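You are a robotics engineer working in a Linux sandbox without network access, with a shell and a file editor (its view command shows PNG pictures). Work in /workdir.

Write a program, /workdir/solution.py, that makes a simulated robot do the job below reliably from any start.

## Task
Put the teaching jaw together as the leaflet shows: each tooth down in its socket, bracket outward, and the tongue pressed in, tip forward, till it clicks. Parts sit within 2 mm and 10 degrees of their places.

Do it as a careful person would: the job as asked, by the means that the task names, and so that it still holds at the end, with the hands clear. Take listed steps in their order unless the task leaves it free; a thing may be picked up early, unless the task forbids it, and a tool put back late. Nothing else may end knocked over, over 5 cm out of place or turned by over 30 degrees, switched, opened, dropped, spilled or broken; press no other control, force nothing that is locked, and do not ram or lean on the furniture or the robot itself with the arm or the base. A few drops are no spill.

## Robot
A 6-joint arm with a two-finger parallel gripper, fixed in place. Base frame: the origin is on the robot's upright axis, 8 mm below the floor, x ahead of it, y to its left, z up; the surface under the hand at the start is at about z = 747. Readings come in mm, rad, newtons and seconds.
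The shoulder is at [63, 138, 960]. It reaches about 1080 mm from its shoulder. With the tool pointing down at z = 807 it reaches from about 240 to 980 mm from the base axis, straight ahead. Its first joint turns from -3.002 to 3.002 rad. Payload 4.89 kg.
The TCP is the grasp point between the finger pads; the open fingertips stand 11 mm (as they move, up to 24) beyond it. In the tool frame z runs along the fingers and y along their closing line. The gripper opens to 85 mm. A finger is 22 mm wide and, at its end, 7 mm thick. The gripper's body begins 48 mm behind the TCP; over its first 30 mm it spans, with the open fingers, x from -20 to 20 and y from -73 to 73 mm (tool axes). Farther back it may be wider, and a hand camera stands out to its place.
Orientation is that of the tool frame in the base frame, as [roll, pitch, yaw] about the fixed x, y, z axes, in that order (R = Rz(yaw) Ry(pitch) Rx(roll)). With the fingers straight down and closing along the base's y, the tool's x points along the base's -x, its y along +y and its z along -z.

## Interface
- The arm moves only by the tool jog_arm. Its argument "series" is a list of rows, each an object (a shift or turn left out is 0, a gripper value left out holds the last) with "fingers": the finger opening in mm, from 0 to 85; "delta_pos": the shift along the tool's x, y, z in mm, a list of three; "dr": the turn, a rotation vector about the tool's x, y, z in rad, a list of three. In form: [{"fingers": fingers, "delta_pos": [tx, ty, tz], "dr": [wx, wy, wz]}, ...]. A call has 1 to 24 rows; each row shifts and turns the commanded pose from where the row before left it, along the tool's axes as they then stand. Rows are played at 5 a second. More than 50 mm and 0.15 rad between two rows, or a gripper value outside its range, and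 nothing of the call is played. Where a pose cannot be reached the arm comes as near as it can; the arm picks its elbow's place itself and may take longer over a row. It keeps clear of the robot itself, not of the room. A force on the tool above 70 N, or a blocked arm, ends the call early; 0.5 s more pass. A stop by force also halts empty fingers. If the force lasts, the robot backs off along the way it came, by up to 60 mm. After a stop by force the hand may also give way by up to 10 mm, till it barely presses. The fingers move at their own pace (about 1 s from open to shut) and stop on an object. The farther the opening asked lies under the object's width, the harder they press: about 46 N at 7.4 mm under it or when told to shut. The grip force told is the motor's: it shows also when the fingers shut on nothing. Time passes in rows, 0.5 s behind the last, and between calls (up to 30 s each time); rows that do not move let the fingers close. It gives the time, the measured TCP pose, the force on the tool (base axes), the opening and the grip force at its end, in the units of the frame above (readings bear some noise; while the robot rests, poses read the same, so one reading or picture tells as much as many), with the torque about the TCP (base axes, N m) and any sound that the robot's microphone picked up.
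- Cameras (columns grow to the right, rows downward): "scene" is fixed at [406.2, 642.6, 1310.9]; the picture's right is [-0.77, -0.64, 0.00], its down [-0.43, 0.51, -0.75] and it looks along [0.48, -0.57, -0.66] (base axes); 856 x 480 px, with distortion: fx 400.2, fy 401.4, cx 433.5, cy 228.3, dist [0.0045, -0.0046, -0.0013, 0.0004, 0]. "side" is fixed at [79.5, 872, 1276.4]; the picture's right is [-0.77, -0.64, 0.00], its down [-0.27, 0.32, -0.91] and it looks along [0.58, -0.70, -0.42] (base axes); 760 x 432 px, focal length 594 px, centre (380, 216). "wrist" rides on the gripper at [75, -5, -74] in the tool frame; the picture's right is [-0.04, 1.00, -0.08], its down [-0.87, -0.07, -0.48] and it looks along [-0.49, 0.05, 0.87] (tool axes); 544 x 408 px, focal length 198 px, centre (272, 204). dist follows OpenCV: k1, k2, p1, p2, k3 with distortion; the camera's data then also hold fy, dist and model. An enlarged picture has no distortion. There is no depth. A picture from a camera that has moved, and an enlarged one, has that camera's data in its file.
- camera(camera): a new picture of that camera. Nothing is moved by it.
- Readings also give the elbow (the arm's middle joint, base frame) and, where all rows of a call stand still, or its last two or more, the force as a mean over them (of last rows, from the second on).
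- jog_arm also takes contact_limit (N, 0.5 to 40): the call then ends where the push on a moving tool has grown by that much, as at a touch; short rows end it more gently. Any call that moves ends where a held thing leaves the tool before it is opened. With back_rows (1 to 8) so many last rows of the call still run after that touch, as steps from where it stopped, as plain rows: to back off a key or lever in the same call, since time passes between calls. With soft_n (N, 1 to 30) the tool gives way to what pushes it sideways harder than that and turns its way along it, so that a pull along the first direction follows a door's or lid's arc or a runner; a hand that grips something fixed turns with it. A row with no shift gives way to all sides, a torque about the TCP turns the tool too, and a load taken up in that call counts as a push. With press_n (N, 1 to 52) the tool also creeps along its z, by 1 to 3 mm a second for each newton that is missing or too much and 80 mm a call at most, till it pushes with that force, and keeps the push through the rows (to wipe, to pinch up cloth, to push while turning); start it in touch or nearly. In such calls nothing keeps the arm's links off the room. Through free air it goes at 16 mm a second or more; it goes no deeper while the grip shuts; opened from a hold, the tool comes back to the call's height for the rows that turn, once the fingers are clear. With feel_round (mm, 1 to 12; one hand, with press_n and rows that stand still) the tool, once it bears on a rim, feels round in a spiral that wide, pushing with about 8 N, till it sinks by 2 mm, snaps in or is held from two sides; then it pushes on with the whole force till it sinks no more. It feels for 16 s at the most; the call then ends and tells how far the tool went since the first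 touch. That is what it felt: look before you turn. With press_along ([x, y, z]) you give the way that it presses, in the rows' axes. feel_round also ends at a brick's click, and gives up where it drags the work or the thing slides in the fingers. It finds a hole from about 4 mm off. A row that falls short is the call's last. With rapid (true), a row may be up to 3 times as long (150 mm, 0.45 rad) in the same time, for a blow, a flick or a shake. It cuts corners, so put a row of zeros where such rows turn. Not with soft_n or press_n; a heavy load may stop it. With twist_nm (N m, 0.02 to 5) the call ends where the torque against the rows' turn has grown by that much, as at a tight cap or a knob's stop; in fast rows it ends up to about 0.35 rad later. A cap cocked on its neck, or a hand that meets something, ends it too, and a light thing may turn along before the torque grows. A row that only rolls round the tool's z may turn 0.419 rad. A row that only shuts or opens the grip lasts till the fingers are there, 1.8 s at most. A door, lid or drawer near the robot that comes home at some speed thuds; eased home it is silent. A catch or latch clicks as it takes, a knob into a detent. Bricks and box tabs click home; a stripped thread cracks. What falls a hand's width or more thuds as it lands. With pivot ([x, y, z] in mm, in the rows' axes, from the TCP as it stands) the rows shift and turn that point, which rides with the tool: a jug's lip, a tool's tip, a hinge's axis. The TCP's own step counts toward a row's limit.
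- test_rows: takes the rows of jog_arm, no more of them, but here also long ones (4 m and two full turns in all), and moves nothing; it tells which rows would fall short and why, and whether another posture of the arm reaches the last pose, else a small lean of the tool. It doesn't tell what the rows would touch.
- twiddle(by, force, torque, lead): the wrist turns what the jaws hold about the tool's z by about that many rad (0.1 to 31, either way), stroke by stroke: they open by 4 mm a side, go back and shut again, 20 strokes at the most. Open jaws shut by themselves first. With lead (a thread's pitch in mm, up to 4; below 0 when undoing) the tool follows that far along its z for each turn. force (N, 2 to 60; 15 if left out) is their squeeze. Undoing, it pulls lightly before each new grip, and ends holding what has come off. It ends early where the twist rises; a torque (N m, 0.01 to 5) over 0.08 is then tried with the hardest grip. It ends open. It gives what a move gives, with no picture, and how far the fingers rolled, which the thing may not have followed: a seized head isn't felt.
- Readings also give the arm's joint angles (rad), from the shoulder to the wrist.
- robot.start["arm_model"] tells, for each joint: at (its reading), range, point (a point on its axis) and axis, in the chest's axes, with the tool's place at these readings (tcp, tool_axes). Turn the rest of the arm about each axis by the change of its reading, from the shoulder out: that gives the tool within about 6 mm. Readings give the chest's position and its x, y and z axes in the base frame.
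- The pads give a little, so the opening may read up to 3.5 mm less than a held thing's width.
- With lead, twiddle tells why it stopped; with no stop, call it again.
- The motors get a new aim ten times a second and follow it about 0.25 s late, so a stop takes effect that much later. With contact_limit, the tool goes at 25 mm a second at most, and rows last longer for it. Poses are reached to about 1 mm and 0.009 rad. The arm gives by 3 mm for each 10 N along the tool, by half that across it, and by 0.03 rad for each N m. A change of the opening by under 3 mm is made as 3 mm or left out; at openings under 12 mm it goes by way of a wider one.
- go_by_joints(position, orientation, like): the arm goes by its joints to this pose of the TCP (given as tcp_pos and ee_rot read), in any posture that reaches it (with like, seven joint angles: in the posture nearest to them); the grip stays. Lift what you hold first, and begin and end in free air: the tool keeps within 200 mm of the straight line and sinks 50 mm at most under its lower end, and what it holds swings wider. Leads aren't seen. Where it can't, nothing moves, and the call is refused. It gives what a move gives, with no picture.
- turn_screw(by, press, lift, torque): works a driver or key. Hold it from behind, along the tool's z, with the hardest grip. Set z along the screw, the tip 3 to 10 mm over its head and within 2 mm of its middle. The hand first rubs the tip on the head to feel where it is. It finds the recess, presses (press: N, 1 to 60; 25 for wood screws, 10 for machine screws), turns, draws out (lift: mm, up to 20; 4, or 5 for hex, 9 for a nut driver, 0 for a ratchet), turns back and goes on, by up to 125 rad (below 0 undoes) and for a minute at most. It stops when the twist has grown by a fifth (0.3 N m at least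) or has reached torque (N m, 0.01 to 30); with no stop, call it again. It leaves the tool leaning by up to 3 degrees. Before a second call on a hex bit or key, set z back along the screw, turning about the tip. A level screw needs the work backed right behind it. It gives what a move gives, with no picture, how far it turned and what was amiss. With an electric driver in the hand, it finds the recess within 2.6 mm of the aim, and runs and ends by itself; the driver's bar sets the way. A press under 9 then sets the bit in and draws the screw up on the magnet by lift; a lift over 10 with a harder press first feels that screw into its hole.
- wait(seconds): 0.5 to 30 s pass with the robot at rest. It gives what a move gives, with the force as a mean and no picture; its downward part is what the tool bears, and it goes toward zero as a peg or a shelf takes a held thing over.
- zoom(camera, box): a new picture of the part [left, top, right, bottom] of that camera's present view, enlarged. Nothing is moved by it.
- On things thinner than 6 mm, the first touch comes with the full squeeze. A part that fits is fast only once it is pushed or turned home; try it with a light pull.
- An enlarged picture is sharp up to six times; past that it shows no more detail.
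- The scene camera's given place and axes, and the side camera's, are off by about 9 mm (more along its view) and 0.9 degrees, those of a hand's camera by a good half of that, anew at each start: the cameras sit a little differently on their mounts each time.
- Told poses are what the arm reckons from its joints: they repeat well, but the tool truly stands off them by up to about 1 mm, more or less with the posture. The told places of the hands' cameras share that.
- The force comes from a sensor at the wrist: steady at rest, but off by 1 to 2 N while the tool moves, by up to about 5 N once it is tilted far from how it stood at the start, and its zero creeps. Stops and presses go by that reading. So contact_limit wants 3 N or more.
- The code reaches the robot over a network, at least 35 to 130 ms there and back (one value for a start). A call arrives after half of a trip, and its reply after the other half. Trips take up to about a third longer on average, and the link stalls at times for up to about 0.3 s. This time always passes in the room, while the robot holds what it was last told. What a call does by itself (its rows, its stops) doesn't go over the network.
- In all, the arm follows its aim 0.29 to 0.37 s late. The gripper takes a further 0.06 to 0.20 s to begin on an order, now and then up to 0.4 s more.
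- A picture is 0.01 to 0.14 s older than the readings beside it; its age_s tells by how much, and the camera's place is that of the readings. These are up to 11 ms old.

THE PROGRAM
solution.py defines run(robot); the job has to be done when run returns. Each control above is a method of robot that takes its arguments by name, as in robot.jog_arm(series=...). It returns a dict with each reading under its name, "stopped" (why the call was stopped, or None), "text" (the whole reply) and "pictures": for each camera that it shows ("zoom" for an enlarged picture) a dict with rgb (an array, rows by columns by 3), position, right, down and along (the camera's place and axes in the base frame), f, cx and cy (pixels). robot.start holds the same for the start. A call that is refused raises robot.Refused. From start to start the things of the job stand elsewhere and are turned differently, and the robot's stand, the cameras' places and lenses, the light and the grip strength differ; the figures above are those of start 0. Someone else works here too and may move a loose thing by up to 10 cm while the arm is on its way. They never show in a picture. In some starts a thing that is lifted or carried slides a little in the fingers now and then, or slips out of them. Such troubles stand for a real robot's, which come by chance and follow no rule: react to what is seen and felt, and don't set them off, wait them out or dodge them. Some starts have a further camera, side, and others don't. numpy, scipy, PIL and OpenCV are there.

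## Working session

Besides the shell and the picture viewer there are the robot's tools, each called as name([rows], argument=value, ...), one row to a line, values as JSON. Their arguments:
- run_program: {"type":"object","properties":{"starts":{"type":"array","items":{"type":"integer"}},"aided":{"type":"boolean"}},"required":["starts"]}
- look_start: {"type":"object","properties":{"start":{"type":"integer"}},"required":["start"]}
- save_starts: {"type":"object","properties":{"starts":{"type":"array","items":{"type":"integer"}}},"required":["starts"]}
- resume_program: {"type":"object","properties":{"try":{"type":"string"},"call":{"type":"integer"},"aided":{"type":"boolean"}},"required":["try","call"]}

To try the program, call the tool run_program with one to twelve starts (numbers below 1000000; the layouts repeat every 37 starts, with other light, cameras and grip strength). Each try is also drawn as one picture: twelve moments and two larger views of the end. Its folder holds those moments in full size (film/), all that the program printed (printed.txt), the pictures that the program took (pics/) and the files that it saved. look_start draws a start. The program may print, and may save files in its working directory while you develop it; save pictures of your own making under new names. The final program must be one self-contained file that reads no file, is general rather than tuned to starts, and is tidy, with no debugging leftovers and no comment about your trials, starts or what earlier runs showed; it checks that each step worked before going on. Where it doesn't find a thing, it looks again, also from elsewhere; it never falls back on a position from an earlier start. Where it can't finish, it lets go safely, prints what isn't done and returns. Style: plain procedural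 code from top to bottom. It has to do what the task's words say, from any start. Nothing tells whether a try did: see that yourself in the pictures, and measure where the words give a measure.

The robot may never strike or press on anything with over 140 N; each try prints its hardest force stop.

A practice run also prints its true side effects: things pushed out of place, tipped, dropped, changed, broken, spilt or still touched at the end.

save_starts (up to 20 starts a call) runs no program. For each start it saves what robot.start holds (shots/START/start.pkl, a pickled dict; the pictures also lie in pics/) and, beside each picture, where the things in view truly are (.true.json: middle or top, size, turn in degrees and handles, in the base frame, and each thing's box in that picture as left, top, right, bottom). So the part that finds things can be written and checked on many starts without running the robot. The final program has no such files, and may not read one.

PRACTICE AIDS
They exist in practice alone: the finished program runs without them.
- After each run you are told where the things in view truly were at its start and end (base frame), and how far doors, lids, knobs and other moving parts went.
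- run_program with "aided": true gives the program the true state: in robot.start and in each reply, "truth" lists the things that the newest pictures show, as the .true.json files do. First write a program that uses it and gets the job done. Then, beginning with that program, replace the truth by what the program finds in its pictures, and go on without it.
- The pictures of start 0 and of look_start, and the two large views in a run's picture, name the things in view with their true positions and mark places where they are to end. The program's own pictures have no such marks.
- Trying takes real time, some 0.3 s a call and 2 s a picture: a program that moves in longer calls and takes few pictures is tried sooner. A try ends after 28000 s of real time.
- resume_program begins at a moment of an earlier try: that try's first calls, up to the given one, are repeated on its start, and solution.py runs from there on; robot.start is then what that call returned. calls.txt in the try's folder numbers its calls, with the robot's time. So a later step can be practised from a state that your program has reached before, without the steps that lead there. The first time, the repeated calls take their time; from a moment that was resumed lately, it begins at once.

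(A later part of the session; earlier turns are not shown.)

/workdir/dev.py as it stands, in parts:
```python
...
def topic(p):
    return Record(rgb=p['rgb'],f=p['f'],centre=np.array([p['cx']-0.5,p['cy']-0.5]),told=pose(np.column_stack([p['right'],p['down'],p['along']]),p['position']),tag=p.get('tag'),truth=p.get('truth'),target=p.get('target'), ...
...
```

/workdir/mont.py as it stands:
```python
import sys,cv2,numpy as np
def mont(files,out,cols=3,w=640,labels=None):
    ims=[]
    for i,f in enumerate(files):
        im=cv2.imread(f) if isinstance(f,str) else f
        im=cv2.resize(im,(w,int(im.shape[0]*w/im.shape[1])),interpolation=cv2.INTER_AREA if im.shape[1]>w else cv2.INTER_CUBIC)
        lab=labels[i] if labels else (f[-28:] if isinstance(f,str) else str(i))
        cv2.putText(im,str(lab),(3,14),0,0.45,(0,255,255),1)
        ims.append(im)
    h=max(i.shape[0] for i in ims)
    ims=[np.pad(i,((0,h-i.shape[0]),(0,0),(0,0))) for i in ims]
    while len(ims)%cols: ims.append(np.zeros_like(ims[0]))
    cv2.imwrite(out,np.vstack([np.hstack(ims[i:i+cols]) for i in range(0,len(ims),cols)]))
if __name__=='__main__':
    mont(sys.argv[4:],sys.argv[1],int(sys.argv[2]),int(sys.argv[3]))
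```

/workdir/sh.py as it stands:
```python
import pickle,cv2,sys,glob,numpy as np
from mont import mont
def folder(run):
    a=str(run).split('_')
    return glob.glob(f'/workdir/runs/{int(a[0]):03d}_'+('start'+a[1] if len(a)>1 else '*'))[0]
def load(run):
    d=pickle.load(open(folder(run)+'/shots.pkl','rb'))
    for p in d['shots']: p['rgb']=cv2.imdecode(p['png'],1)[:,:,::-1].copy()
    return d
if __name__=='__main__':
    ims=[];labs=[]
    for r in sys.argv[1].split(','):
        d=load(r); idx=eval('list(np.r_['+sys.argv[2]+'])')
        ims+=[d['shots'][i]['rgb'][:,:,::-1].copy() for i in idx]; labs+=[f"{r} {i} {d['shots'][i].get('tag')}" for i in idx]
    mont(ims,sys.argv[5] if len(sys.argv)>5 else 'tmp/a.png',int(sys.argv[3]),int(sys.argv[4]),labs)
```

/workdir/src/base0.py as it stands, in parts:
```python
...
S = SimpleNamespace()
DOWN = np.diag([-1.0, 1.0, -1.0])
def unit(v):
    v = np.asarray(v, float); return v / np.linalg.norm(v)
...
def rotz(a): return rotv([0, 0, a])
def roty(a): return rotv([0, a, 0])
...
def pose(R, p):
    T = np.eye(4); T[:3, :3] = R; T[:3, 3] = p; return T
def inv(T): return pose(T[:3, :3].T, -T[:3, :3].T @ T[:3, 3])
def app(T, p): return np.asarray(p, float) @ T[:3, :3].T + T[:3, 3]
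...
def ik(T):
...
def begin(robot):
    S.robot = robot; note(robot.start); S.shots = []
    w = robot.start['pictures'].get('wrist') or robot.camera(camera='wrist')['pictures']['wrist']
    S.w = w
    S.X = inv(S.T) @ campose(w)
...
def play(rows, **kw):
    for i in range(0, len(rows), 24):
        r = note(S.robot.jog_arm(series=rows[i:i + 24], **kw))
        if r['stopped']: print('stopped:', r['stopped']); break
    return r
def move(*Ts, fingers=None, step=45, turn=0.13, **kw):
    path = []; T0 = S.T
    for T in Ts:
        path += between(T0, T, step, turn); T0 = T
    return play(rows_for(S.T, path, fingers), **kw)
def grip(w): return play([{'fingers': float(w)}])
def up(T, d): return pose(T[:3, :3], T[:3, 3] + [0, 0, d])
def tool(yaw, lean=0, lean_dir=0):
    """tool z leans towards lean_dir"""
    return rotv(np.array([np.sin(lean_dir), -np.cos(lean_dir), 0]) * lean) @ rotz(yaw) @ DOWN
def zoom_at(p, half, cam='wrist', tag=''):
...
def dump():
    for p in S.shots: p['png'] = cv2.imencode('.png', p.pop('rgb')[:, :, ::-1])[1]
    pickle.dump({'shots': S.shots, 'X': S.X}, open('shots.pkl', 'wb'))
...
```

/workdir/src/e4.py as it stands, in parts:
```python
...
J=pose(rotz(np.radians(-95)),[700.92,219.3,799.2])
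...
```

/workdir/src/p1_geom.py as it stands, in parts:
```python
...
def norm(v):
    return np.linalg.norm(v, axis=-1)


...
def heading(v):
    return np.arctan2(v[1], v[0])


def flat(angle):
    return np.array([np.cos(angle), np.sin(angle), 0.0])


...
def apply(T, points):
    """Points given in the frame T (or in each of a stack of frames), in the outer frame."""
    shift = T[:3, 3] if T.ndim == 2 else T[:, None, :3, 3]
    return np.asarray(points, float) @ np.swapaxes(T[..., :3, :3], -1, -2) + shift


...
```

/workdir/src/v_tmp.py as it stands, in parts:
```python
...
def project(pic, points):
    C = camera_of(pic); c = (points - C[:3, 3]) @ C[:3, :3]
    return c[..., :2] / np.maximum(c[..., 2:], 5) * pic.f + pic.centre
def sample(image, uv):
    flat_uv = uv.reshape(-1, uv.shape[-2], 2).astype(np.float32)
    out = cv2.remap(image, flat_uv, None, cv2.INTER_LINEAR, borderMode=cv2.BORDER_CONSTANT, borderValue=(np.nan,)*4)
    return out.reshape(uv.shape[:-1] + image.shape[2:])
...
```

```bash
cd /workdir; grep -v '^stopped' runs/008_start0/printed.txt | head -22 | cut -c1-150; python3 sh.py 8 0,1,2,3,4,11,12,13,14,15,16,5 4 470
```

```text
touch 85 8.4 [499.5, 260.4, 758.2] [3.141, 0.0, -3.141] F [0.2, 0.2, 0.2] M [-0.01, 0.01, 0.02] op 85.3 0.3 None ['mean force: [0.25, 0.25, 0.25]']
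touch 55 16.1 [500.4, 260.1, 767.6] [3.135, 0.0, -3.141] F [-0.4, 0.0, 0.6] M [0.0, -0.08, 0.0] op 55.1 0.0 None ['mean force: [-0.13, 0.22, 0.42]']
touch 30 23.3 [500.2, 260.2, 771.2] [-3.141, 0.005, 3.141] F [0.4, 0.0, 0.4] M [-0.01, 0.05, 0.01] op 30.4 0.1 None ['mean force: [0.4, 0.22, 0.3]']
touch 20 29.7 [500.3, 260.0, 771.8] [-3.136, 0.0, 3.142] F [0.1, 0.1, 0.5] M [-0.01, 0.0, 0.0] op 20.3 0.1 None ['mean force: [0.42, 0.33, 0.38]']
touch 0 36.9 [500.0, 259.9, 771.4] [-3.14, -0.002, -3.141] F [0.3, 0.6, 0.2] M [-0.08, 0.02, 0.01] op 0.0 33.8 None ['mean force: [0.45, 0.48, 0.35]']
== small molar 1.2192644507333146
grip 46.6 [716.7, 412.1, 810.5] [3.138, 0.004, -1.532] F [-2.0, 2.1, -0.1] M [-0.01, 0.08, 0.0] op 27.5 44.9 None ['mean force: [-1.23, 1.08, 0.11]']
over 53.1 [764.0, 295.0, 871.3] [3.14, -0.003, 3.099] F [0.1, 0.0, -0.4] M [-0.01, 0.0, 0.0] op 27.5 45.3 None []
held [ 0.1  0.4 42.8] -0.9000000000000057 1
down 56.4 [764.2, 294.2, 826.9] [3.14, -0.003, 3.108] F [0.0, -0.1, 1.0] M [0.03, 0.0, 0.0] op 27.5 44.9 stopped in row 10: the force on the tool chan
  dz [ 0.3 -0.4  0.6]
open 57.8 [764.2, 294.1, 826.9] [3.14, -0.003, 3.108] F [0.1, 0.2, 0.2] M [-0.03, 0.0, 0.0] op 38.0 0.1 None ['mean force: [0.08, 0.25, 0.1]']
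seat [ 0.1 -0.6 -1.2] -0.9000000000000057 0
== large molar 2.1011292628875218
grip 67.0 [658.7, 476.0, 809.4] [3.138, 0.002, 1.529] F [-0.1, 0.4, 0.3] M [-0.04, -0.01, 0.01] op 31.9 38.0 None ['mean force: [-0.25, 0.52, 0.21]']
over 73.9 [727.4, 293.3, 871.1] [-3.14, 0.005, -2.885] F [0.2, 0.3, -0.1] M [-0.02, 0.03, 0.01] op 31.9 37.6 None []
held [ 0.4 -0.1 43.8] 0.30000000000001137 1
down 76.6 [727.1, 293.1, 834.0] [-3.14, 0.005, -2.885] F [0.5, 0.5, -0.2] M [-0.07, 0.06, 0.02] op 31.9 37.4 None []
  dz [-0.5  0.   8.1]
open 77.8 [727.2, 293.2, 834.0] [-3.136, -0.004, -2.885] F [-0.1, 0.3, 0.1] M [-0.04, -0.03, 0.0] op 42.0 0.0 None ['mean force: [0.22, 0.29, 0.07]']
seat [ 1.4 -0.1 -1.2] -7.699999999999989 0
== premolar 2.0634139895947996
```

View /workdir/tmp/a.png

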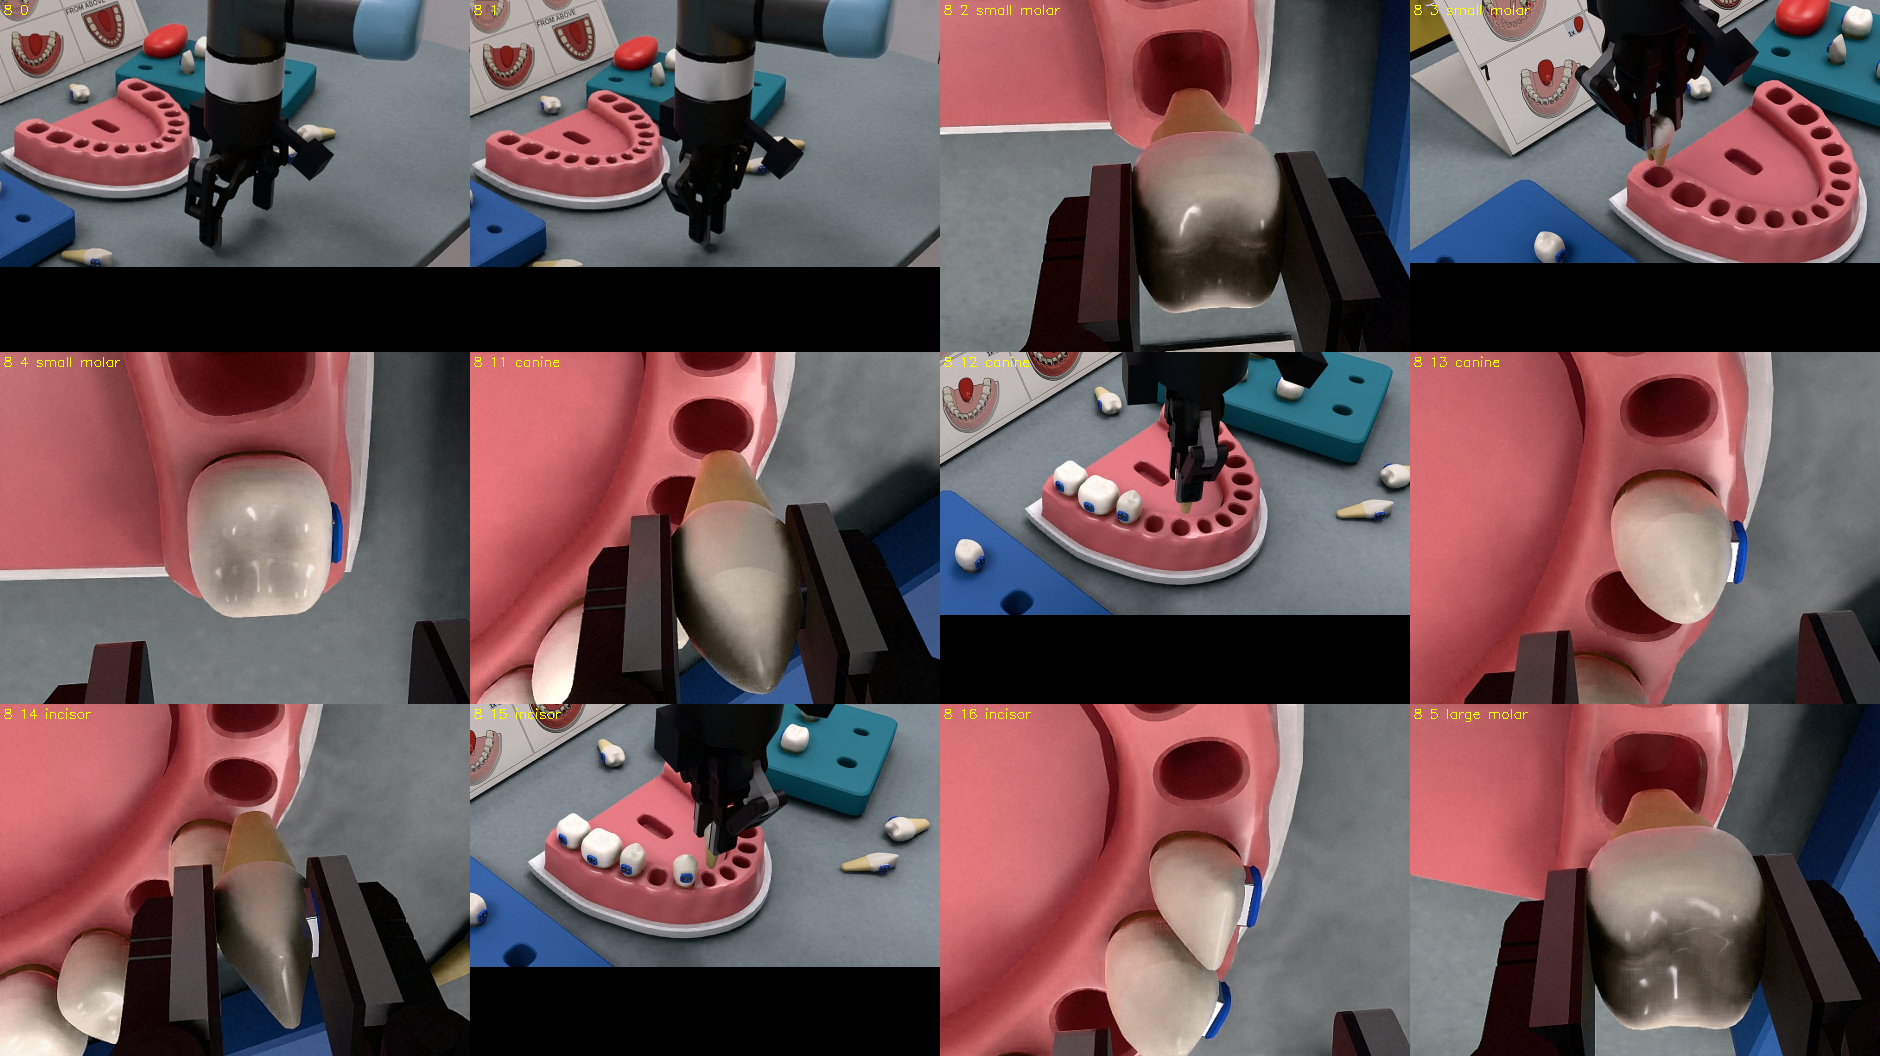

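```bash
cd /workdir; cat > t3.py <<'E'
from dev import *
items=pickle.load(open('items2.pkl','rb')); cal=pickle.load(open('cal.pkl','rb'))
for it in items:
    if it['truth']['tilt']>5 and it['run'] in('6','7_16','7_33','7_15'):
        T=it['T']; _,J,s=cal[it['run']]
        print(it['run'],it['kind'],it['truth']['centre'],it['truth']['yaw'],it['truth']['tilt'],'neck',T[:3,3],'head z %.0f y %.0f'%(np.degrees(heading(T[:3,2])),np.degrees(heading(T[:3,1]))),'up in tooth',T[2,:3],'h %.1f'%(T[2,3]-J[2,3]+51.8*s))
print(cal['6'][1])
print([(it['kind'][:3],round((it['T'][2,3]-cal[it['run']][1][2,3])/it['s']+51.8,1)) for it in items if it['sunk']])
E
python3 t3.py | sed 's/np.float64//g'
```

```text
6 incisor [450.0, 111.0, 741.0] -25.0 83 neck [449.61 112.25 740.56] head z -49 y 41 up in tooth [-0.99  0.04  0.12] h 6.0
6 canine [543.0, -23.0, 743.0] -7.0 82 neck [539.4  -21.69 742.79] head z -8 y 83 up in tooth [-0.98  0.04  0.17] h 8.3
6 premolar [743.0, 216.0, 743.0] 43.0 80 neck [743.1  216.31 743.43] head z 71 y 160 up in tooth [-0.98 -0.11  0.17] h 8.9
7_15 incisor [555.0, 204.0, 742.0] 114.0 83 neck [554.96 203.57 742.97] head z 91 y -178 up in tooth [-0.99  0.07  0.13] h 6.5
7_15 premolar [851.0, 253.0, 745.0] 102.0 80 neck [851.26 253.04 744.93] head z 129 y -142 up in tooth [-0.98 -0.1   0.16] h 8.5
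7_15 premolar [542.0, 312.0, 745.0] 180.0 80 neck [542.09 312.52 745.98] head z -153 y -64 up in tooth [-0.98 -0.09  0.18] h 9.5
7_15 incisor [890.0, 665.0, 742.0] -26.0 83 neck [889.21 665.88 742.64] head z -49 y 41 up in tooth [-0.99  0.02  0.13] h 6.2
7_15 incisor [800.0, 743.0, 742.0] -51.0 83 neck [799.55 744.1  742.81] head z -73 y 17 up in tooth [-0.99  0.01  0.12] h 6.4
7_16 incisor [926.0, -24.0, 754.0] 115.0 81 neck [924.23 -24.07 754.54] head z 35 y 133 up in tooth [-0.79  0.58  0.21] h 7.8
7_16 premolar [585.0, 99.0, 754.0] 97.0 80 neck [584.6   99.07 755.62] head z 125 y -147 up in tooth [-0.97 -0.18  0.19] h 8.9
7_16 incisor [938.0, 525.0, 752.0] -81.0 83 neck [937.46 525.33 751.54] head z -104 y -13 up in tooth [-0.99  0.02  0.12] h 4.8
7_16 incisor [744.0, 575.0, 752.0] 22.0 83 neck [742.92 575.42 751.81] head z -0 y 90 up in tooth [-0.99  0.02  0.11] h 5.1
7_33 premolar [647.0, -66.0, 739.0] -80.0 80 neck [647.87 -65.97 740.3 ] head z -51 y 40 up in tooth [-0.97  0.02  0.24] h 9.2
7_33 incisor [540.0, 117.0, 738.0] 10.0 82 neck [539.65 117.62 738.29] head z -70 y 26 up in tooth [-0.82  0.55  0.15] h 7.2
7_33 premolar [872.0, 192.0, 739.0] 99.0 80 neck [871.3  191.2  740.73] head z 127 y -144 up in tooth [-0.97 -0.1   0.22] h 9.7
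7_33 incisor [902.0, 464.0, 737.0] -25.0 83 neck [901.46 463.49 738.27] head z 43 y 131 up in tooth [-0.95 -0.28  0.13] h 7.2
7_33 incisor [691.0, 661.0, 738.0] -102.0 82 neck [693.16 661.02 738.71] head z 178 y -87 up in tooth [-0.81  0.56  0.14] h 7.6
[[  0.02   1.     0.   589.16]
 [ -1.     0.02   0.   321.91]
 [  0.     0.     1.   786.32]
 [  0.     0.     0.     1.  ]]
[('sma', (35.8)), ('pre', (35.2)), ('lar', (35.4)), ('pre', (35.0)), ('pre', (38.1)), ('can', (35.7)), ('lar', (36.8)), ('can', (36.8)), ('sma', (35.4)), ('pre', (36.9)), ('can', (34.3)), ('pre', (37.7)), ('lar', (34.6)), ('lar', (36.9)), ('sma', (35.5)), ('pre', (35.7)), ('sma', (35.1)), ('pre', (35.7)), ('lar', (36.2)), ('sma', (35.6)), ('pre', (35.2)), ('pre', (35.3)), ('can', (35.8)), ('can', (36.8)), ('sma', (36.6)), ('pre', (38.1)), ('can', (37.8)), ('pre', (33.9)), ('sma', (35.5)), ('inc', (34.2)), ('can', (35.2)), ('pre', (35.9)), ('inc', (36.7)), ('sma', (35.4)), ('pre', (35.6)), ('pre', (35.8)), ('inc', (34.5)), ('can', (37.1)), ('sma', (35.2)), ('pre', (38.1)), ('pre', (36.3)), ('lar', (35.1)), ('sma', (35.6)), ('pre', (36.4)), ('sma', (34.7)), ('can', (34.2)), ('pre', (37.2)), ('can', (36.6)), ('sma', (37.3)), ('can', (36.6)), ('pre', (36.0)), ('lar', (38.6))]
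```

```bash
cd /workdir; cat > j4.py <<'E'
from dev import *
cal=pickle.load(open('cal.pkl','rb')); S.mount,J,s=cal['5']; pics=[topic(p) for p in load('5')['shots'] if p['tag']=='jaw']
def rect(p,z,k=3,x0=-115,x1=115,y0=-105,y1=100):
    xs,ys=np.meshgrid(np.arange(x0,x1,1/k),np.arange(y1,y0,-1/k)); return sample(p.rgb.astype(np.float32),project(p,apply(J,np.dstack([xs,ys,0*xs+z]))))
for z in np.arange(-26,-15,1.):
    g=np.array([np.log(rect(p,z,4,-14,14,-5,55)[:,:,1]+25) for p in pics]); e=np.hypot(*np.gradient(g,axis=(1,2))); print(z,(np.nanmean(e,0)**2).mean()*1e4)
ims=[]
for z in (0,-21,-44):
    g=np.array([np.log(rect(p,z)+25) for p in pics]); e=np.nanmean(np.minimum(norm(np.hypot(*np.gradient(g,axis=(1,2)))),0.15),0)
    im=cv2.cvtColor(np.nan_to_num(e*1700).astype(np.uint8),cv2.COLOR_GRAY2BGR)
    for x in range(-100,101,20): im[::6,(x+115)*3]=(0,0,255); cv2.putText(im,str(x),((x+115)*3,610),0,.35,(0,255,255))
    for y in range(-100,100,20): im[(100-y)*3,::6]=(0,0,255); cv2.putText(im,str(y),(0,(100-y)*3),0,.35,(0,255,255))
    ims.append(im)
cv2.imwrite('tmp/a.png',np.hstack(ims))
E
python3 j4.py 2>/dev/null
```

```text
-26.0 19.310951
-25.0 19.789429
-24.0 20.524506
-23.0 21.154816
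-22.0 21.795898
-21.0 22.938955
-20.0 24.113113
-19.0 26.484926
-18.0 29.506649
-17.0 30.909891
-16.0 29.52125
```

View /workdir/tmp/a.png

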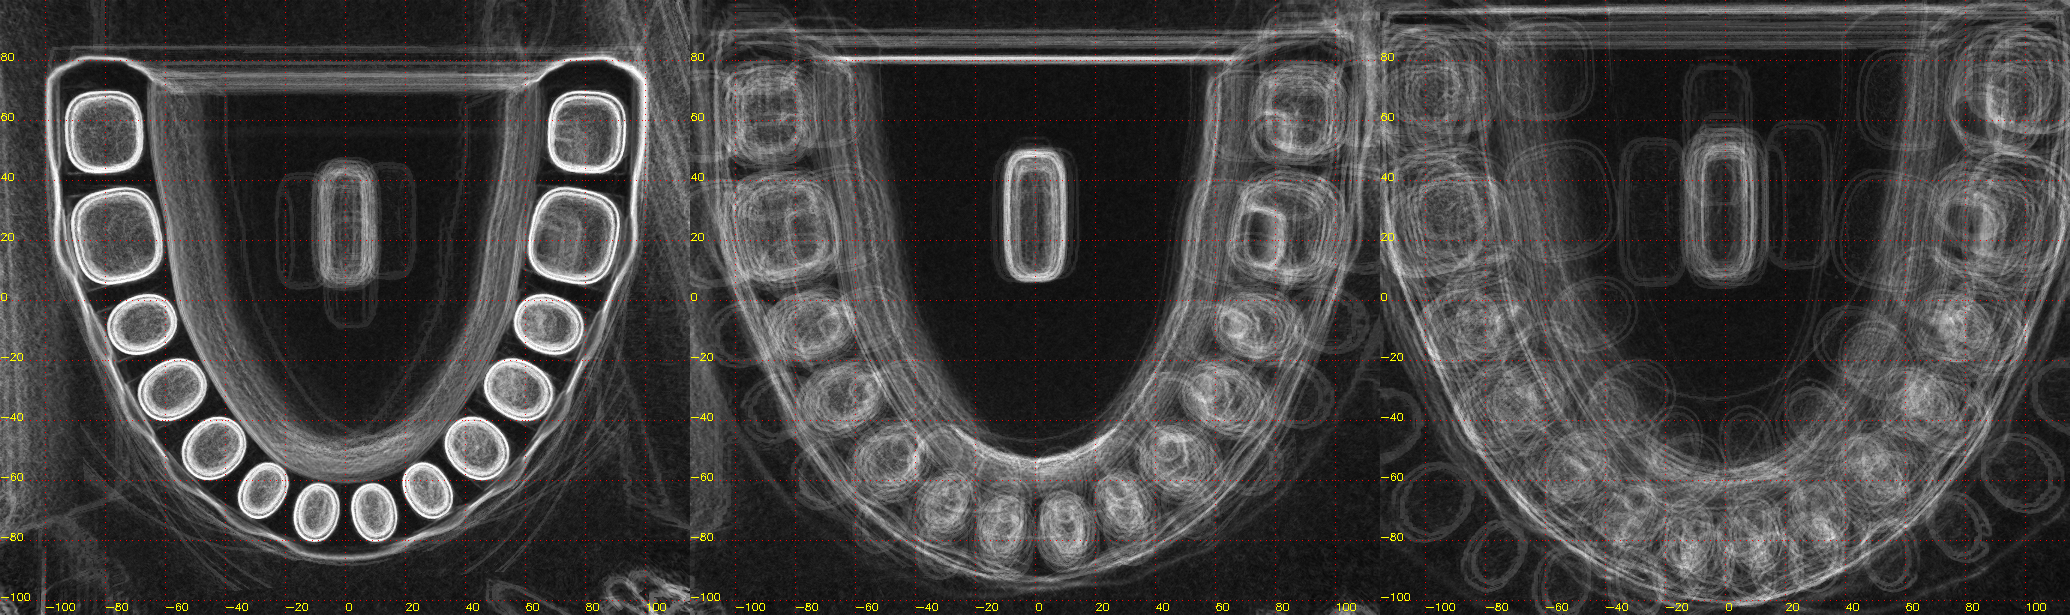

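```bash
cd /workdir; cat > j5.py <<'E'
from dev import *
cal=pickle.load(open('cal.pkl','rb'))
for r in '56':
  S.mount,J,s=cal[r]; pics=[topic(p) for p in load(r)['shots'] if p['tag']=='jaw']
  def prof(P): return np.nanmean([abs(np.gradient(sample(np.log(p.rgb[:,:,1]+np.float32(25)),project(p,apply(J,P))))) for p in pics],0)
  from scipy.signal import find_peaks
  for an in (0,180,90,270,50,65,75):
    t=np.arange(5,28,0.1); e=prof(np.array([0,27.7,-17])+t[:,None]*flat(np.radians(an))); k=find_peaks(e,height=e.max()*.3)[0]; print(r,an,t[k],e[k]*10)
E
python3 j5.py
cat > src/e5.py <<'E'
G=[[9.62,-70.70,11.4],[27.44,-63.40,31.9],[43.84,-49.30,47.4],[57.67,-29.75,60.0],[67.74,-7.98,69.5],[76.12,21.57,78.3],[80.45,56.15,87.1]]
J=pose(rotz(np.radians(-89)),[589.16,321.91,786.3]); TZ=734.6
def sock(i,sx): return J@pose(rotz(sx*np.radians(G[i][2])),[sx*G[i][0],G[i][1],0])
def tip(w): return np.interp(w,[0,20,30,55,70,85],[24.3,24.4,23.9,20.3,16.5,11])
def tr(p):
    t=min(S.shots[-1]['truth'],key=lambda t:np.linalg.norm(np.array(t['centre'])-p)+1000*('jaw' in t['name'])); return t
def goto(T,**k):
    move(T,**k); move(T,**k)
def show(tag):
    r=S.last; print(tag,r['tcp_pos'],'F',r['force'],'op',r['opening'],r['gripper_force'],(r['stopped'] or '')[:50],[l for l in r['text'].split('\n') if 'ound' in l or 'lick' in l])
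def high(T): return pose(T[:3,:3],[T[0,3],T[1,3],900])
def lying(neck,hz,upv):
    upv=unit(upv); z=np.array([0,0,1.]); h=unit(z-upv*upv[2]); A=np.column_stack([h,np.cross(upv,h),upv])
    return pose(rotz(np.radians(hz))@A.T,neck)
def do(name,P,D,pitch,zc,w,drop,inpad=(0,8),psi=0):
    best=None
    for flip in (0,np.pi):
        R=rotz(psi)@roty(pitch)@rotz(flip)@DOWN
        s=1 if flip==0 else -1
        Gr=pose(R,np.array([0,0,zc])-R@[s*inpad[0],0,tip(w)-inpad[1]])
        low=app(P@Gr,[[x,y,tip(w)] for x in(-11,11) for y in (-w/2-10,w/2+10)])[:,2].min()-TZ
        if low<0.8: Gr=inv(P)@up(P@Gr,0.8-low)
        q0,q1=ik(P@Gr),ik(D@Gr)
        if q0 is None or q1 is None: continue
        c=max(abs(q0[5]),abs(q1[5])); c+= (5 if (P@Gr)[2,0]<-0.2 else 0)+10*(c>2.95)
        if best is None or c<best[0]: best=(c,Gr,low)
    print('==',name,best[0],best[2]); Gr=best[1]; A=P@Gr; B=D@Gr
    if best[0]>4: return
    move(high(S.T),high(A),up(A,40),fingers=w+14); move(up(A,3)); move(A,contact_limit=8); show('at'); grip(w-10); show('grip')
    move(up(A,50),step=15); move(high(A)); zoom_at(app(S.T@inv(Gr),[0,0,0]),35+w-20,tag=name); move(high(B),up(B,45)); move(up(B,45)); zoom_at(D[:3,3]+[0,0,45],35+w-20,tag=name)
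    t=tr(D[:3,3]+[0,0,45]); print('held',np.round(t['centre']-D[:3,3],1),round(t['yaw']-np.degrees(np.arctan2(D[1,0],D[0,0]))),t['tilt'])
    if name=='tongue':
        zoom_at(D[:3,3]+[0,0,45],50,cam='side',tag=name)
        move(up(B,drop),step=5,contact_limit=8); show('down')
        for i in range(10): move(up(S.T,-2) if i==0 else S.T) if i==0 else play([{'delta_pos':[0,0,2]}]); show('press')
    else: move(up(B,drop),step=5,contact_limit=8); show('down')
    print('  dz',np.round(S.T[:3,3]-B[:3,3],1))
    zoom_at(D[:3,3]+[0,0,30],60,cam='scene',tag=name)
    grip(w+7); move(up(S.T,50),step=20); zoom_at(D[:3,3]+[0,0,10],35+w-20,tag=name)
    t=tr(D[:3,3]); print('seat',np.round(t['centre']-D[:3,3],1),round(t['yaw']-np.degrees(np.arctan2(D[1,0],D[0,0]))),t['tilt'])
def run(robot):
    begin(robot); S.cams = robot.start['pictures']
    r=np.radians
    c=S.cams['side']['position']; p=np.array([430,380,1010]); a=np.arctan2(*(c-p)[1::-1])
    for yaw,w in ((a-np.pi,85),(a-np.pi,30),(a-np.pi/2,30)):
        el=np.arcsin(unit(c-p-[0,0,60])[2])
        goto(pose(tool(yaw,el,a),p),fingers=w); zoom_at(app(S.T,[0,0,-90]),130,cam='side')
    do('premolar',lying([743.1,216.31,743.43],71,[-.98,0,.17]),sock(3,1),-r(70),9,25,14,(0,8))
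    do('canine',lying([539.4,-21.69,742.79],-8,[-.98,0,.15]),sock(2,1),-r(40),9,23,12,(-5,5))
    do('incisor',lying([449.61,112.25,740.56],-49,[-.99,0,.12]),sock(0,1),-r(38),7,19,20,(-6,4))
    do('incisor',pose(rotz(r(-110)),[664,105,771]),sock(1,1),0,22,17,20,(0,8),np.pi/2)
    do('tongue',pose(rotz(r(-10)),[715,28,771]),J@pose(np.eye(3),[0,20,-17]),0,14,55,-2,(0,9))
    dump()
E
cat src/base0.py src/e5.py > solution.py
```

```text
5 0 [8.6 9.7] [0.98 0.57]
5 180 [8.4 8.7 9.  9.7] [0.54 0.55 0.4  0.95]
5 90 [15.2 16.9 17.1 19.8 21.1 21.3] [0.44 0.38 0.34 1.05 0.67 0.67]
5 270 [19.4 19.8 20.1 20.9] [0.47 0.72 0.59 0.94]
5 50 [ 5.6  7.9 10.4 12.3 13.  13.2 13.6 14.6 14.8] [0.19 0.21 0.24 0.23 0.54 0.54 0.58 0.42 0.42]
5 65 [17.6 18.2 19.3] [0.83 0.33 0.35]
5 75 [19.7 21.2] [1.08 0.61]
6 0 [5.2 5.5 5.9 6.2 7.3 8.4 8.9 9.1 9.6 9.8] [0.21 0.21 0.19 0.17 0.2  0.39 0.38 0.38 0.32 0.32]
6 180 [5.5 7.6 8.4 9.4] [0.17 0.18 0.3  0.45]
6 90 [15.3 15.9 16.2 17.4 19.7 21.1] [0.21 0.25 0.22 0.32 0.62 0.44]
6 270 [17.9 19.6 19.8 20.1 20.9] [0.17 0.39 0.38 0.41 0.49]
6 50 [ 6.5  8.1  8.3  9.4  9.6  9.9 10.9 12.2 12.9 13.1 14.  14.4 14.9] [0.13 0.18 0.17 0.12 0.12 0.11 0.16 0.24 0.37 0.35 0.26 0.26 0.22]
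6 65 [11.8 13.3 15.7 16.4 17.  17.6 19.2 19.7] [0.15 0.15 0.16 0.24 0.37 0.45 0.17 0.18]
6 75 [14.9 18.2 19.7 21.3] [0.21 0.24 0.67 0.29]
```

run_program(starts=[11], aided=true)

```text
start 11: the program ran to its end; ended at 132 s after 95 calls; force stops 0; side effects: none; picture: runs/009_start11/film.png
truly, at the start (base frame, mm): teaching jaw middle [587.0, 322.0, 760.0], turned -89.0 degrees; incisor middle [780.0, 587.0, 741.0], turned 165.0 degrees; incisor middle [619.0, 645.0, 741.0], turned -130.0 degrees; incisor middle [450.0, 111.0, 741.0], turned -25.0 degrees; incisor middle [664.0, 105.0, 772.0], turned -110.0 degrees; canine tooth middle [643.0, 565.0, 775.0], turned -107.0 degrees; canine tooth middle [543.0, -23.0, 743.0], turned -7.0 degrees; premolar middle [584.0, 554.0, 770.0], turned 105.0 degrees; premolar middle [786.0, -32.0, 743.0], turned 66.0 degrees; premolar middle [655.0, 504.0, 770.0], turned 101.0 degrees; premolar middle [743.0, 216.0, 743.0], turned 43.0 degrees; large molar middle [421.0, 452.0, 760.0], turned 155.0 degrees; large molar middle [653.0, 43.0, 769.0], turned 80.0 degrees; small molar middle [605.0, 115.0, 768.0], turned 86.0 degrees; small molar middle [596.0, 493.0, 769.0], turned -68.0 degrees; model tongue middle [715.0, 28.0, 778.0], turned -10.0 degrees
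truly, at the end (base frame, mm): teaching jaw middle [587.0, 322.0, 760.0], turned -89.0 degrees; incisor middle [780.0, 587.0, 741.0], turned 165.0 degrees; incisor middle [619.0, 645.0, 741.0], turned -130.0 degrees; incisor middle [518.0, 311.0, 787.0], turned -78.0 degrees; incisor middle [526.0, 293.0, 787.0], turned -58.0 degrees; canine tooth middle [643.0, 565.0, 775.0], turned -107.0 degrees; canine tooth middle [540.0, 277.0, 790.0], turned -41.0 degrees; premolar middle [584.0, 554.0, 770.0], turned 105.0 degrees; premolar middle [786.0, -32.0, 743.0], turned 66.0 degrees; premolar middle [655.0, 504.0, 770.0], turned 101.0 degrees; premolar middle [560.0, 264.0, 786.0], turned -28.0 degrees; large molar middle [421.0, 452.0, 760.0], turned 155.0 degrees; large molar middle [654.0, 43.0, 769.0], turned 80.0 degrees; small molar middle [605.0, 115.0, 768.0], turned 85.0 degrees; small molar middle [596.0, 493.0, 769.0], turned -68.0 degrees; model tongue middle [715.0, 27.0, 778.0], turned -11.0 degrees

  dz [ 0.4  0.2 13.4]
seat [-0.4  0.3 -0.3] 1 0
== canine 1.231281644762391 1.8354088736203948
at [557.1, -23.8, 761.5] F [-0.2, 1.4, -1.9] op 37.3 0.0  []
grip [556.7, -24.4, 762.3] F [-0.5, 1.6, 1.1] op 22.8 49.5  []
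held [ 0.4 -0.2 49.7] 1 3
down [527.8, 288.4, 818.5] F [-3.8, -0.3, 3.5] op 22.8 48.4  []
  dz [-0.7  0.4 11.7]
seat [-0.6 -0.2  3.7] 1 0
== incisor 2.078456215799263 0.4372706045371615
stopped: stopped in row 1: the force on the tool changed by as much as was asked; the commanded pose now lies on the row's line, as far along as the tool got
at [460.5, 99.5, 762.7] F [0.2, 1.0, -2.0] op 33.1 0.1 stopped in row 1: the force on the tool changed by []
grip [460.6, 99.5, 762.7] F [-0.1, 1.1, -2.3] op 18.9 44.1  []
held [ 0.4 -2.1 45.7] 3 1
down [514.5, 328.4, 825.6] F [-1.5, -0.9, 2.1] op 18.9 44.3  []
  dz [-0.3  0.1 19.9]
seat [-0.6 -0.1  0.7] 0 0
== incisor 0.30083172037618616 50.39999999999998
at [664.4, 104.5, 809.4] F [0.0, -0.3, 0.1] op 31.3 0.0  []
grip [664.4, 104.5, 809.3] F [-0.1, -0.8, 0.0] op 16.3 42.0  []
held [-0.2  0.6 44.7] 4 1
down [526.3, 293.2, 845.3] F [-0.1, -0.5, 0.4] op 16.3 41.6  []
  dz [ 0.1 -0.2 20.6]
seat [-0.2 -0.4  0.7] -1 0
== tongue 1.8719829864299724 41.39999999999998
stopped: stopped in row 1: the force on the tool changed by as much as was asked; the commanded pose now lies on the row's line, as far along as the tool got
at [715.7, 28.6, 810.1] F [1.2, -0.6, 2.8] op 69.2 0.9 stopped in row 1: the force on the tool changed by []
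stopped: stopped in row 1: the held thing left the tool; the commanded pose is now the measured one
grip [715.4, 29.0, 817.9] F [-1.6, -0.4, 6.0] op 43.9 0.3 stopped in row 1: the held thing left the tool; th []
held [-49.2 -58.3  16.7] 61 0
down [608.7, 322.4, 792.3] F [0.3, 0.0, 0.3] op 43.7 0.0  []
press [608.8, 322.4, 791.8] F [0.2, 0.0, 2.9] op 43.7 0.4  []
press [608.9, 322.4, 791.8] F [-0.6, -0.4, 7.5] op 43.7 1.4  []
press [609.3, 322.4, 791.8] F [-2.1, -1.3, 12.4] op 43.9 2.5  []
press [609.5, 322.4, 791.8] F [-3.3, -2.5, 15.8] op 44.4 3.5  []
press [609.6, 322.4, 791.7] F [-3.2, 1.3, 20.8] op 44.9 4.9  []
press [609.8, 322.4, 791.7] F [-4.6, 1.2, 25.5] op 44.9 6.2  []
press [609.8, 322.4, 791.7] F [-3.1, -1.5, 29.5] op 44.9 6.3  []
press [610.0, 322.3, 791.6] F [-3.4, -2.4, 33.3] op 45.3 7.6  []
press [610.2, 322.3, 791.5] F [-4.9, -1.4, 37.7] op 45.5 8.8  []
press [610.4, 322.3, 791.5] F [-5.7, -3.4, 41.3] op 46.0 10.4  []
  dz [ 1.2  0.  -3.1]
seat [-49.2 -58.3  16.7] 61 0
```

```bash
cd /workdir; cat > g1.py <<'E'
from dev import *
pics=[topic(p) for p in load('9')['shots']]; S.mount=np.eye(4); ims=[]
for p,ax in zip(pics[:3],(1,1,0)):
    k=2.4; us,zs=np.meshgrid(np.arange(-120,130,1/k),np.arange(-225,40,1/k)); P=np.zeros(us.shape+(3,)); P[...,ax]=us; P[...,2]=zs
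    im=np.nan_to_num(sample(p.rgb.astype(np.float32),project(p,apply(p.T,P)))); im=(255*(im/255)**.6).astype(np.uint8)[:,:,::-1].copy()
    for x in range(-100,121,20): im[::5,int((x+120)*k)]=(0,0,255); cv2.putText(im,str(x),(int((x+120)*k),630),0,.35,(0,255,255))
    for z in range(-220,40,20): im[int((z+225)*k),::5]=(0,0,255); cv2.putText(im,str(z),(0,int((z+225)*k)),0,.35,(0,255,255))
    ims.append(im)
mont([pics[i].rgb[:,:,::-1].copy() for i in (3,4,7,8,11,12,13,15,16,17)],'tmp/b.png',5,360)
cv2.imwrite('tmp/a.png',np.vstack([np.hstack(ims)[:,:1800],cv2.imread('tmp/b.png')]))
E
python3 g1.py
```

```text
(no output)
```

View /workdir/tmp/a.png

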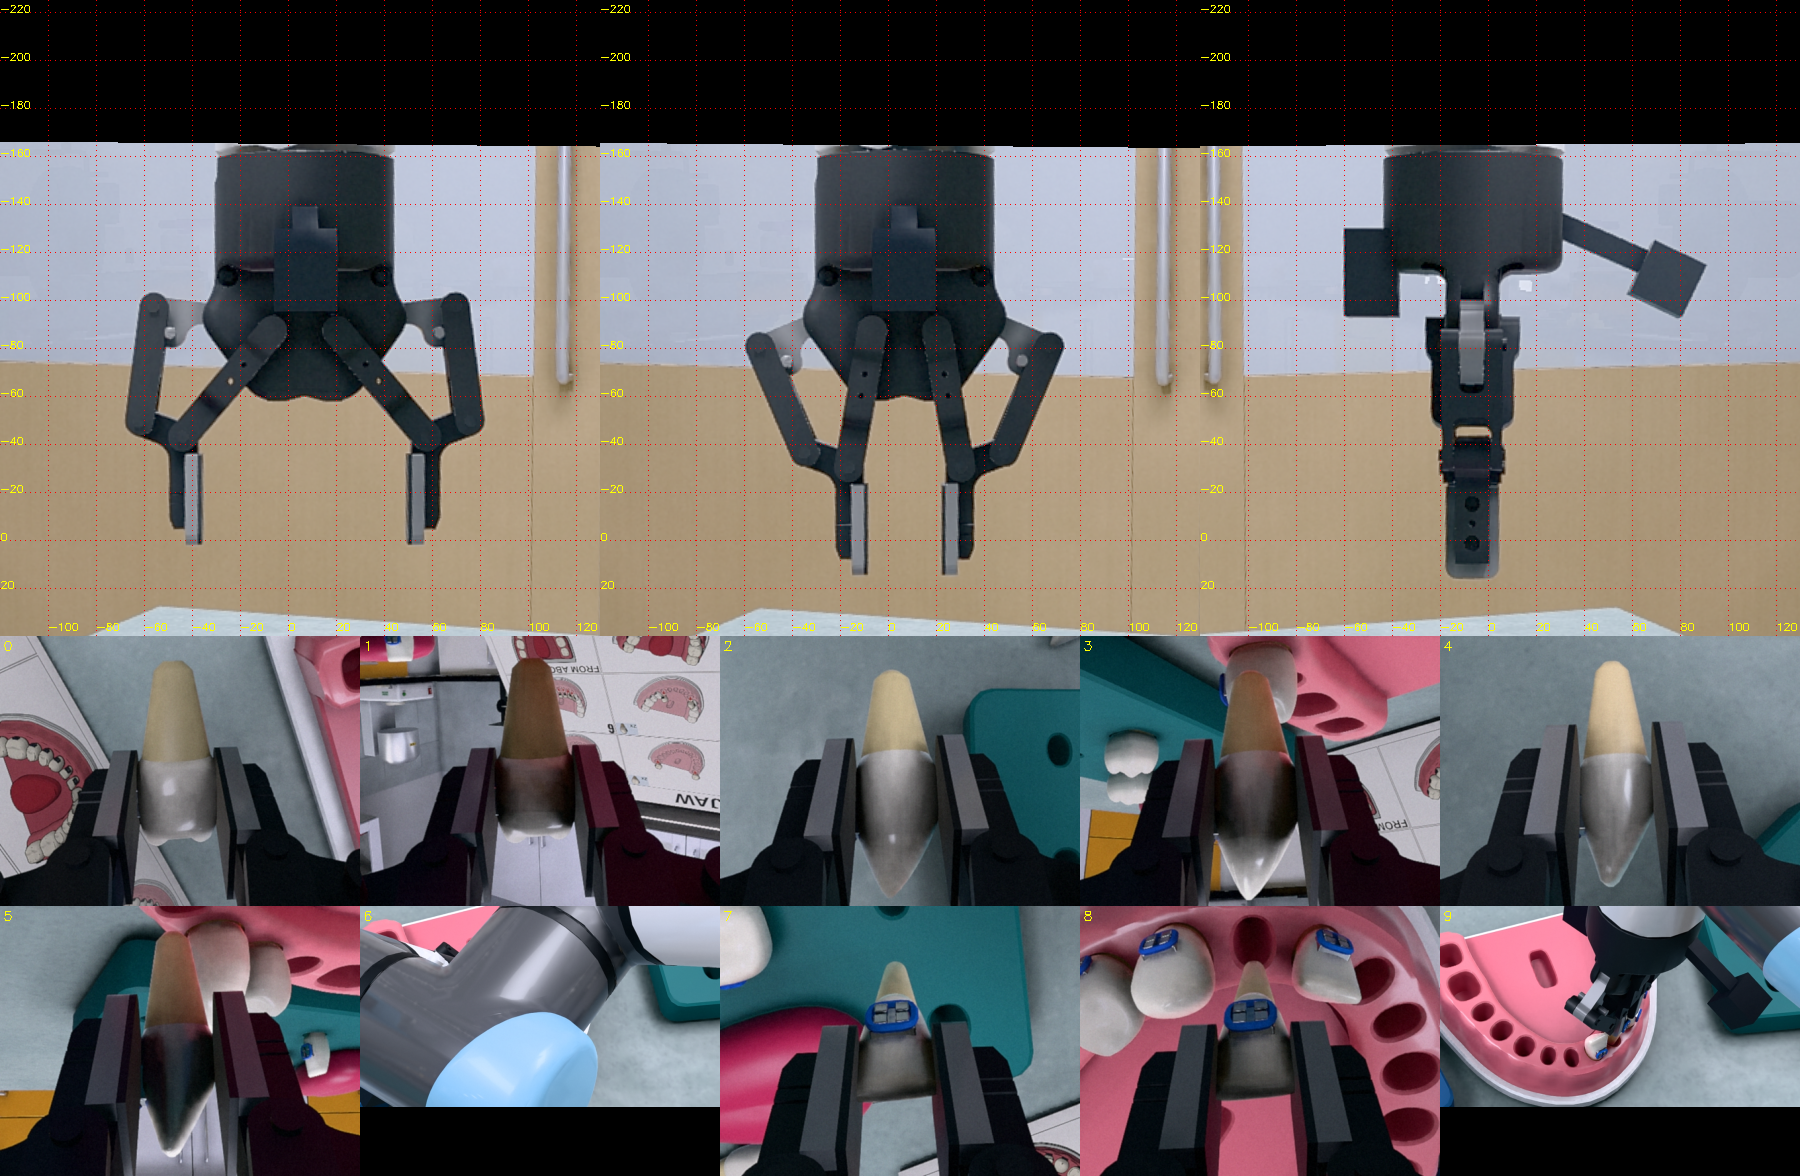

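```bash
cd /workdir; cat > l1.py <<'E'
from dev import *
cal=pickle.load(open('cal.pkl','rb')); ims=[]
for r in ('7_12','7_21','7_28','7_14'):
    S.mount,J,s=cal[r]; pics=[topic(p) for p in load(r)['shots']]; tz=J[2,3]-51.8*s
    w=cv2.imread(folder(r)+'/pics/000_wrist.png')[100:200,200:350,::-1]; print(r,s,np.median(w.reshape(-1,3),0),np.median(pics[5].rgb.reshape(-1,3),0))
    xs,ys=np.meshgrid(np.arange(1150,280,-2.),np.arange(850,-250,-2.),indexing='ij'); P=np.dstack([xs,ys,0*xs+tz])
    st=np.array([sample(p.rgb.astype(np.float32),project(p,P)) for p in pics[:6]]); d=np.array([norm(P-p.told[:3,3]) for p in pics])+1e4*np.isnan(st[...,0])
    ims.append(np.nan_to_num(np.take_along_axis(st,d.argmin(0)[None,...,None],0)[0]).astype(np.uint8)[:,:,::-1].copy())
mont(ims,'tmp/a.png',4,470)
# leaflet corners in start 0 from the scene and side cameras
S.mount=np.eye(4); import json
def ray(f,u,v):
    p=json.load(open(f)); p['rgb']=0; p=topic(p); return p.told[:3,3],unit(p.told[:3,:3]@np.r_[(np.array([u,v])-p.centre)/p.f,1])
f='runs/004_start0/pics/001_zoom.png'
def onz(o,d,z): return o+d*(z-o[2])/d[2]
bl,br=onz(*ray(f,363,473),747),onz(*ray(f,667,287),747); print(bl,br,norm(bl-br))
e=unit(br-bl)
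for (u,v),b in (((193,137),bl),((569,12),br),((245,382),bl)):
    o,d=ray(f,u,v); p=o+d*((b-o)@e)/(d@e); print(p-b,norm(p-b))
E
python3 l1.py
```

```text
7_12 1.0004304328482023 [179. 213. 253.] [180. 212. 234.]Traceback (most recent call last):
  File "/workdir/l1.py", line 7, in <module>
    st=np.array([sample(p.rgb.astype(np.float32),project(p,P)) for p in pics[:6]]); d=np.array([norm(P-p.told[:3,3]) for p in pics])+1e4*np.isnan(st[...,0])
                                                                                      ~~~~~~~~~~~~~~~~~~~~~~~~~~~~~~~~~~~~~~~~~~~~~~^~~~~~~~~~~~~~~~~~~~~~~~
ValueError: operands could not be broadcast together with shapes (32,435,550) (6,435,550) 
```

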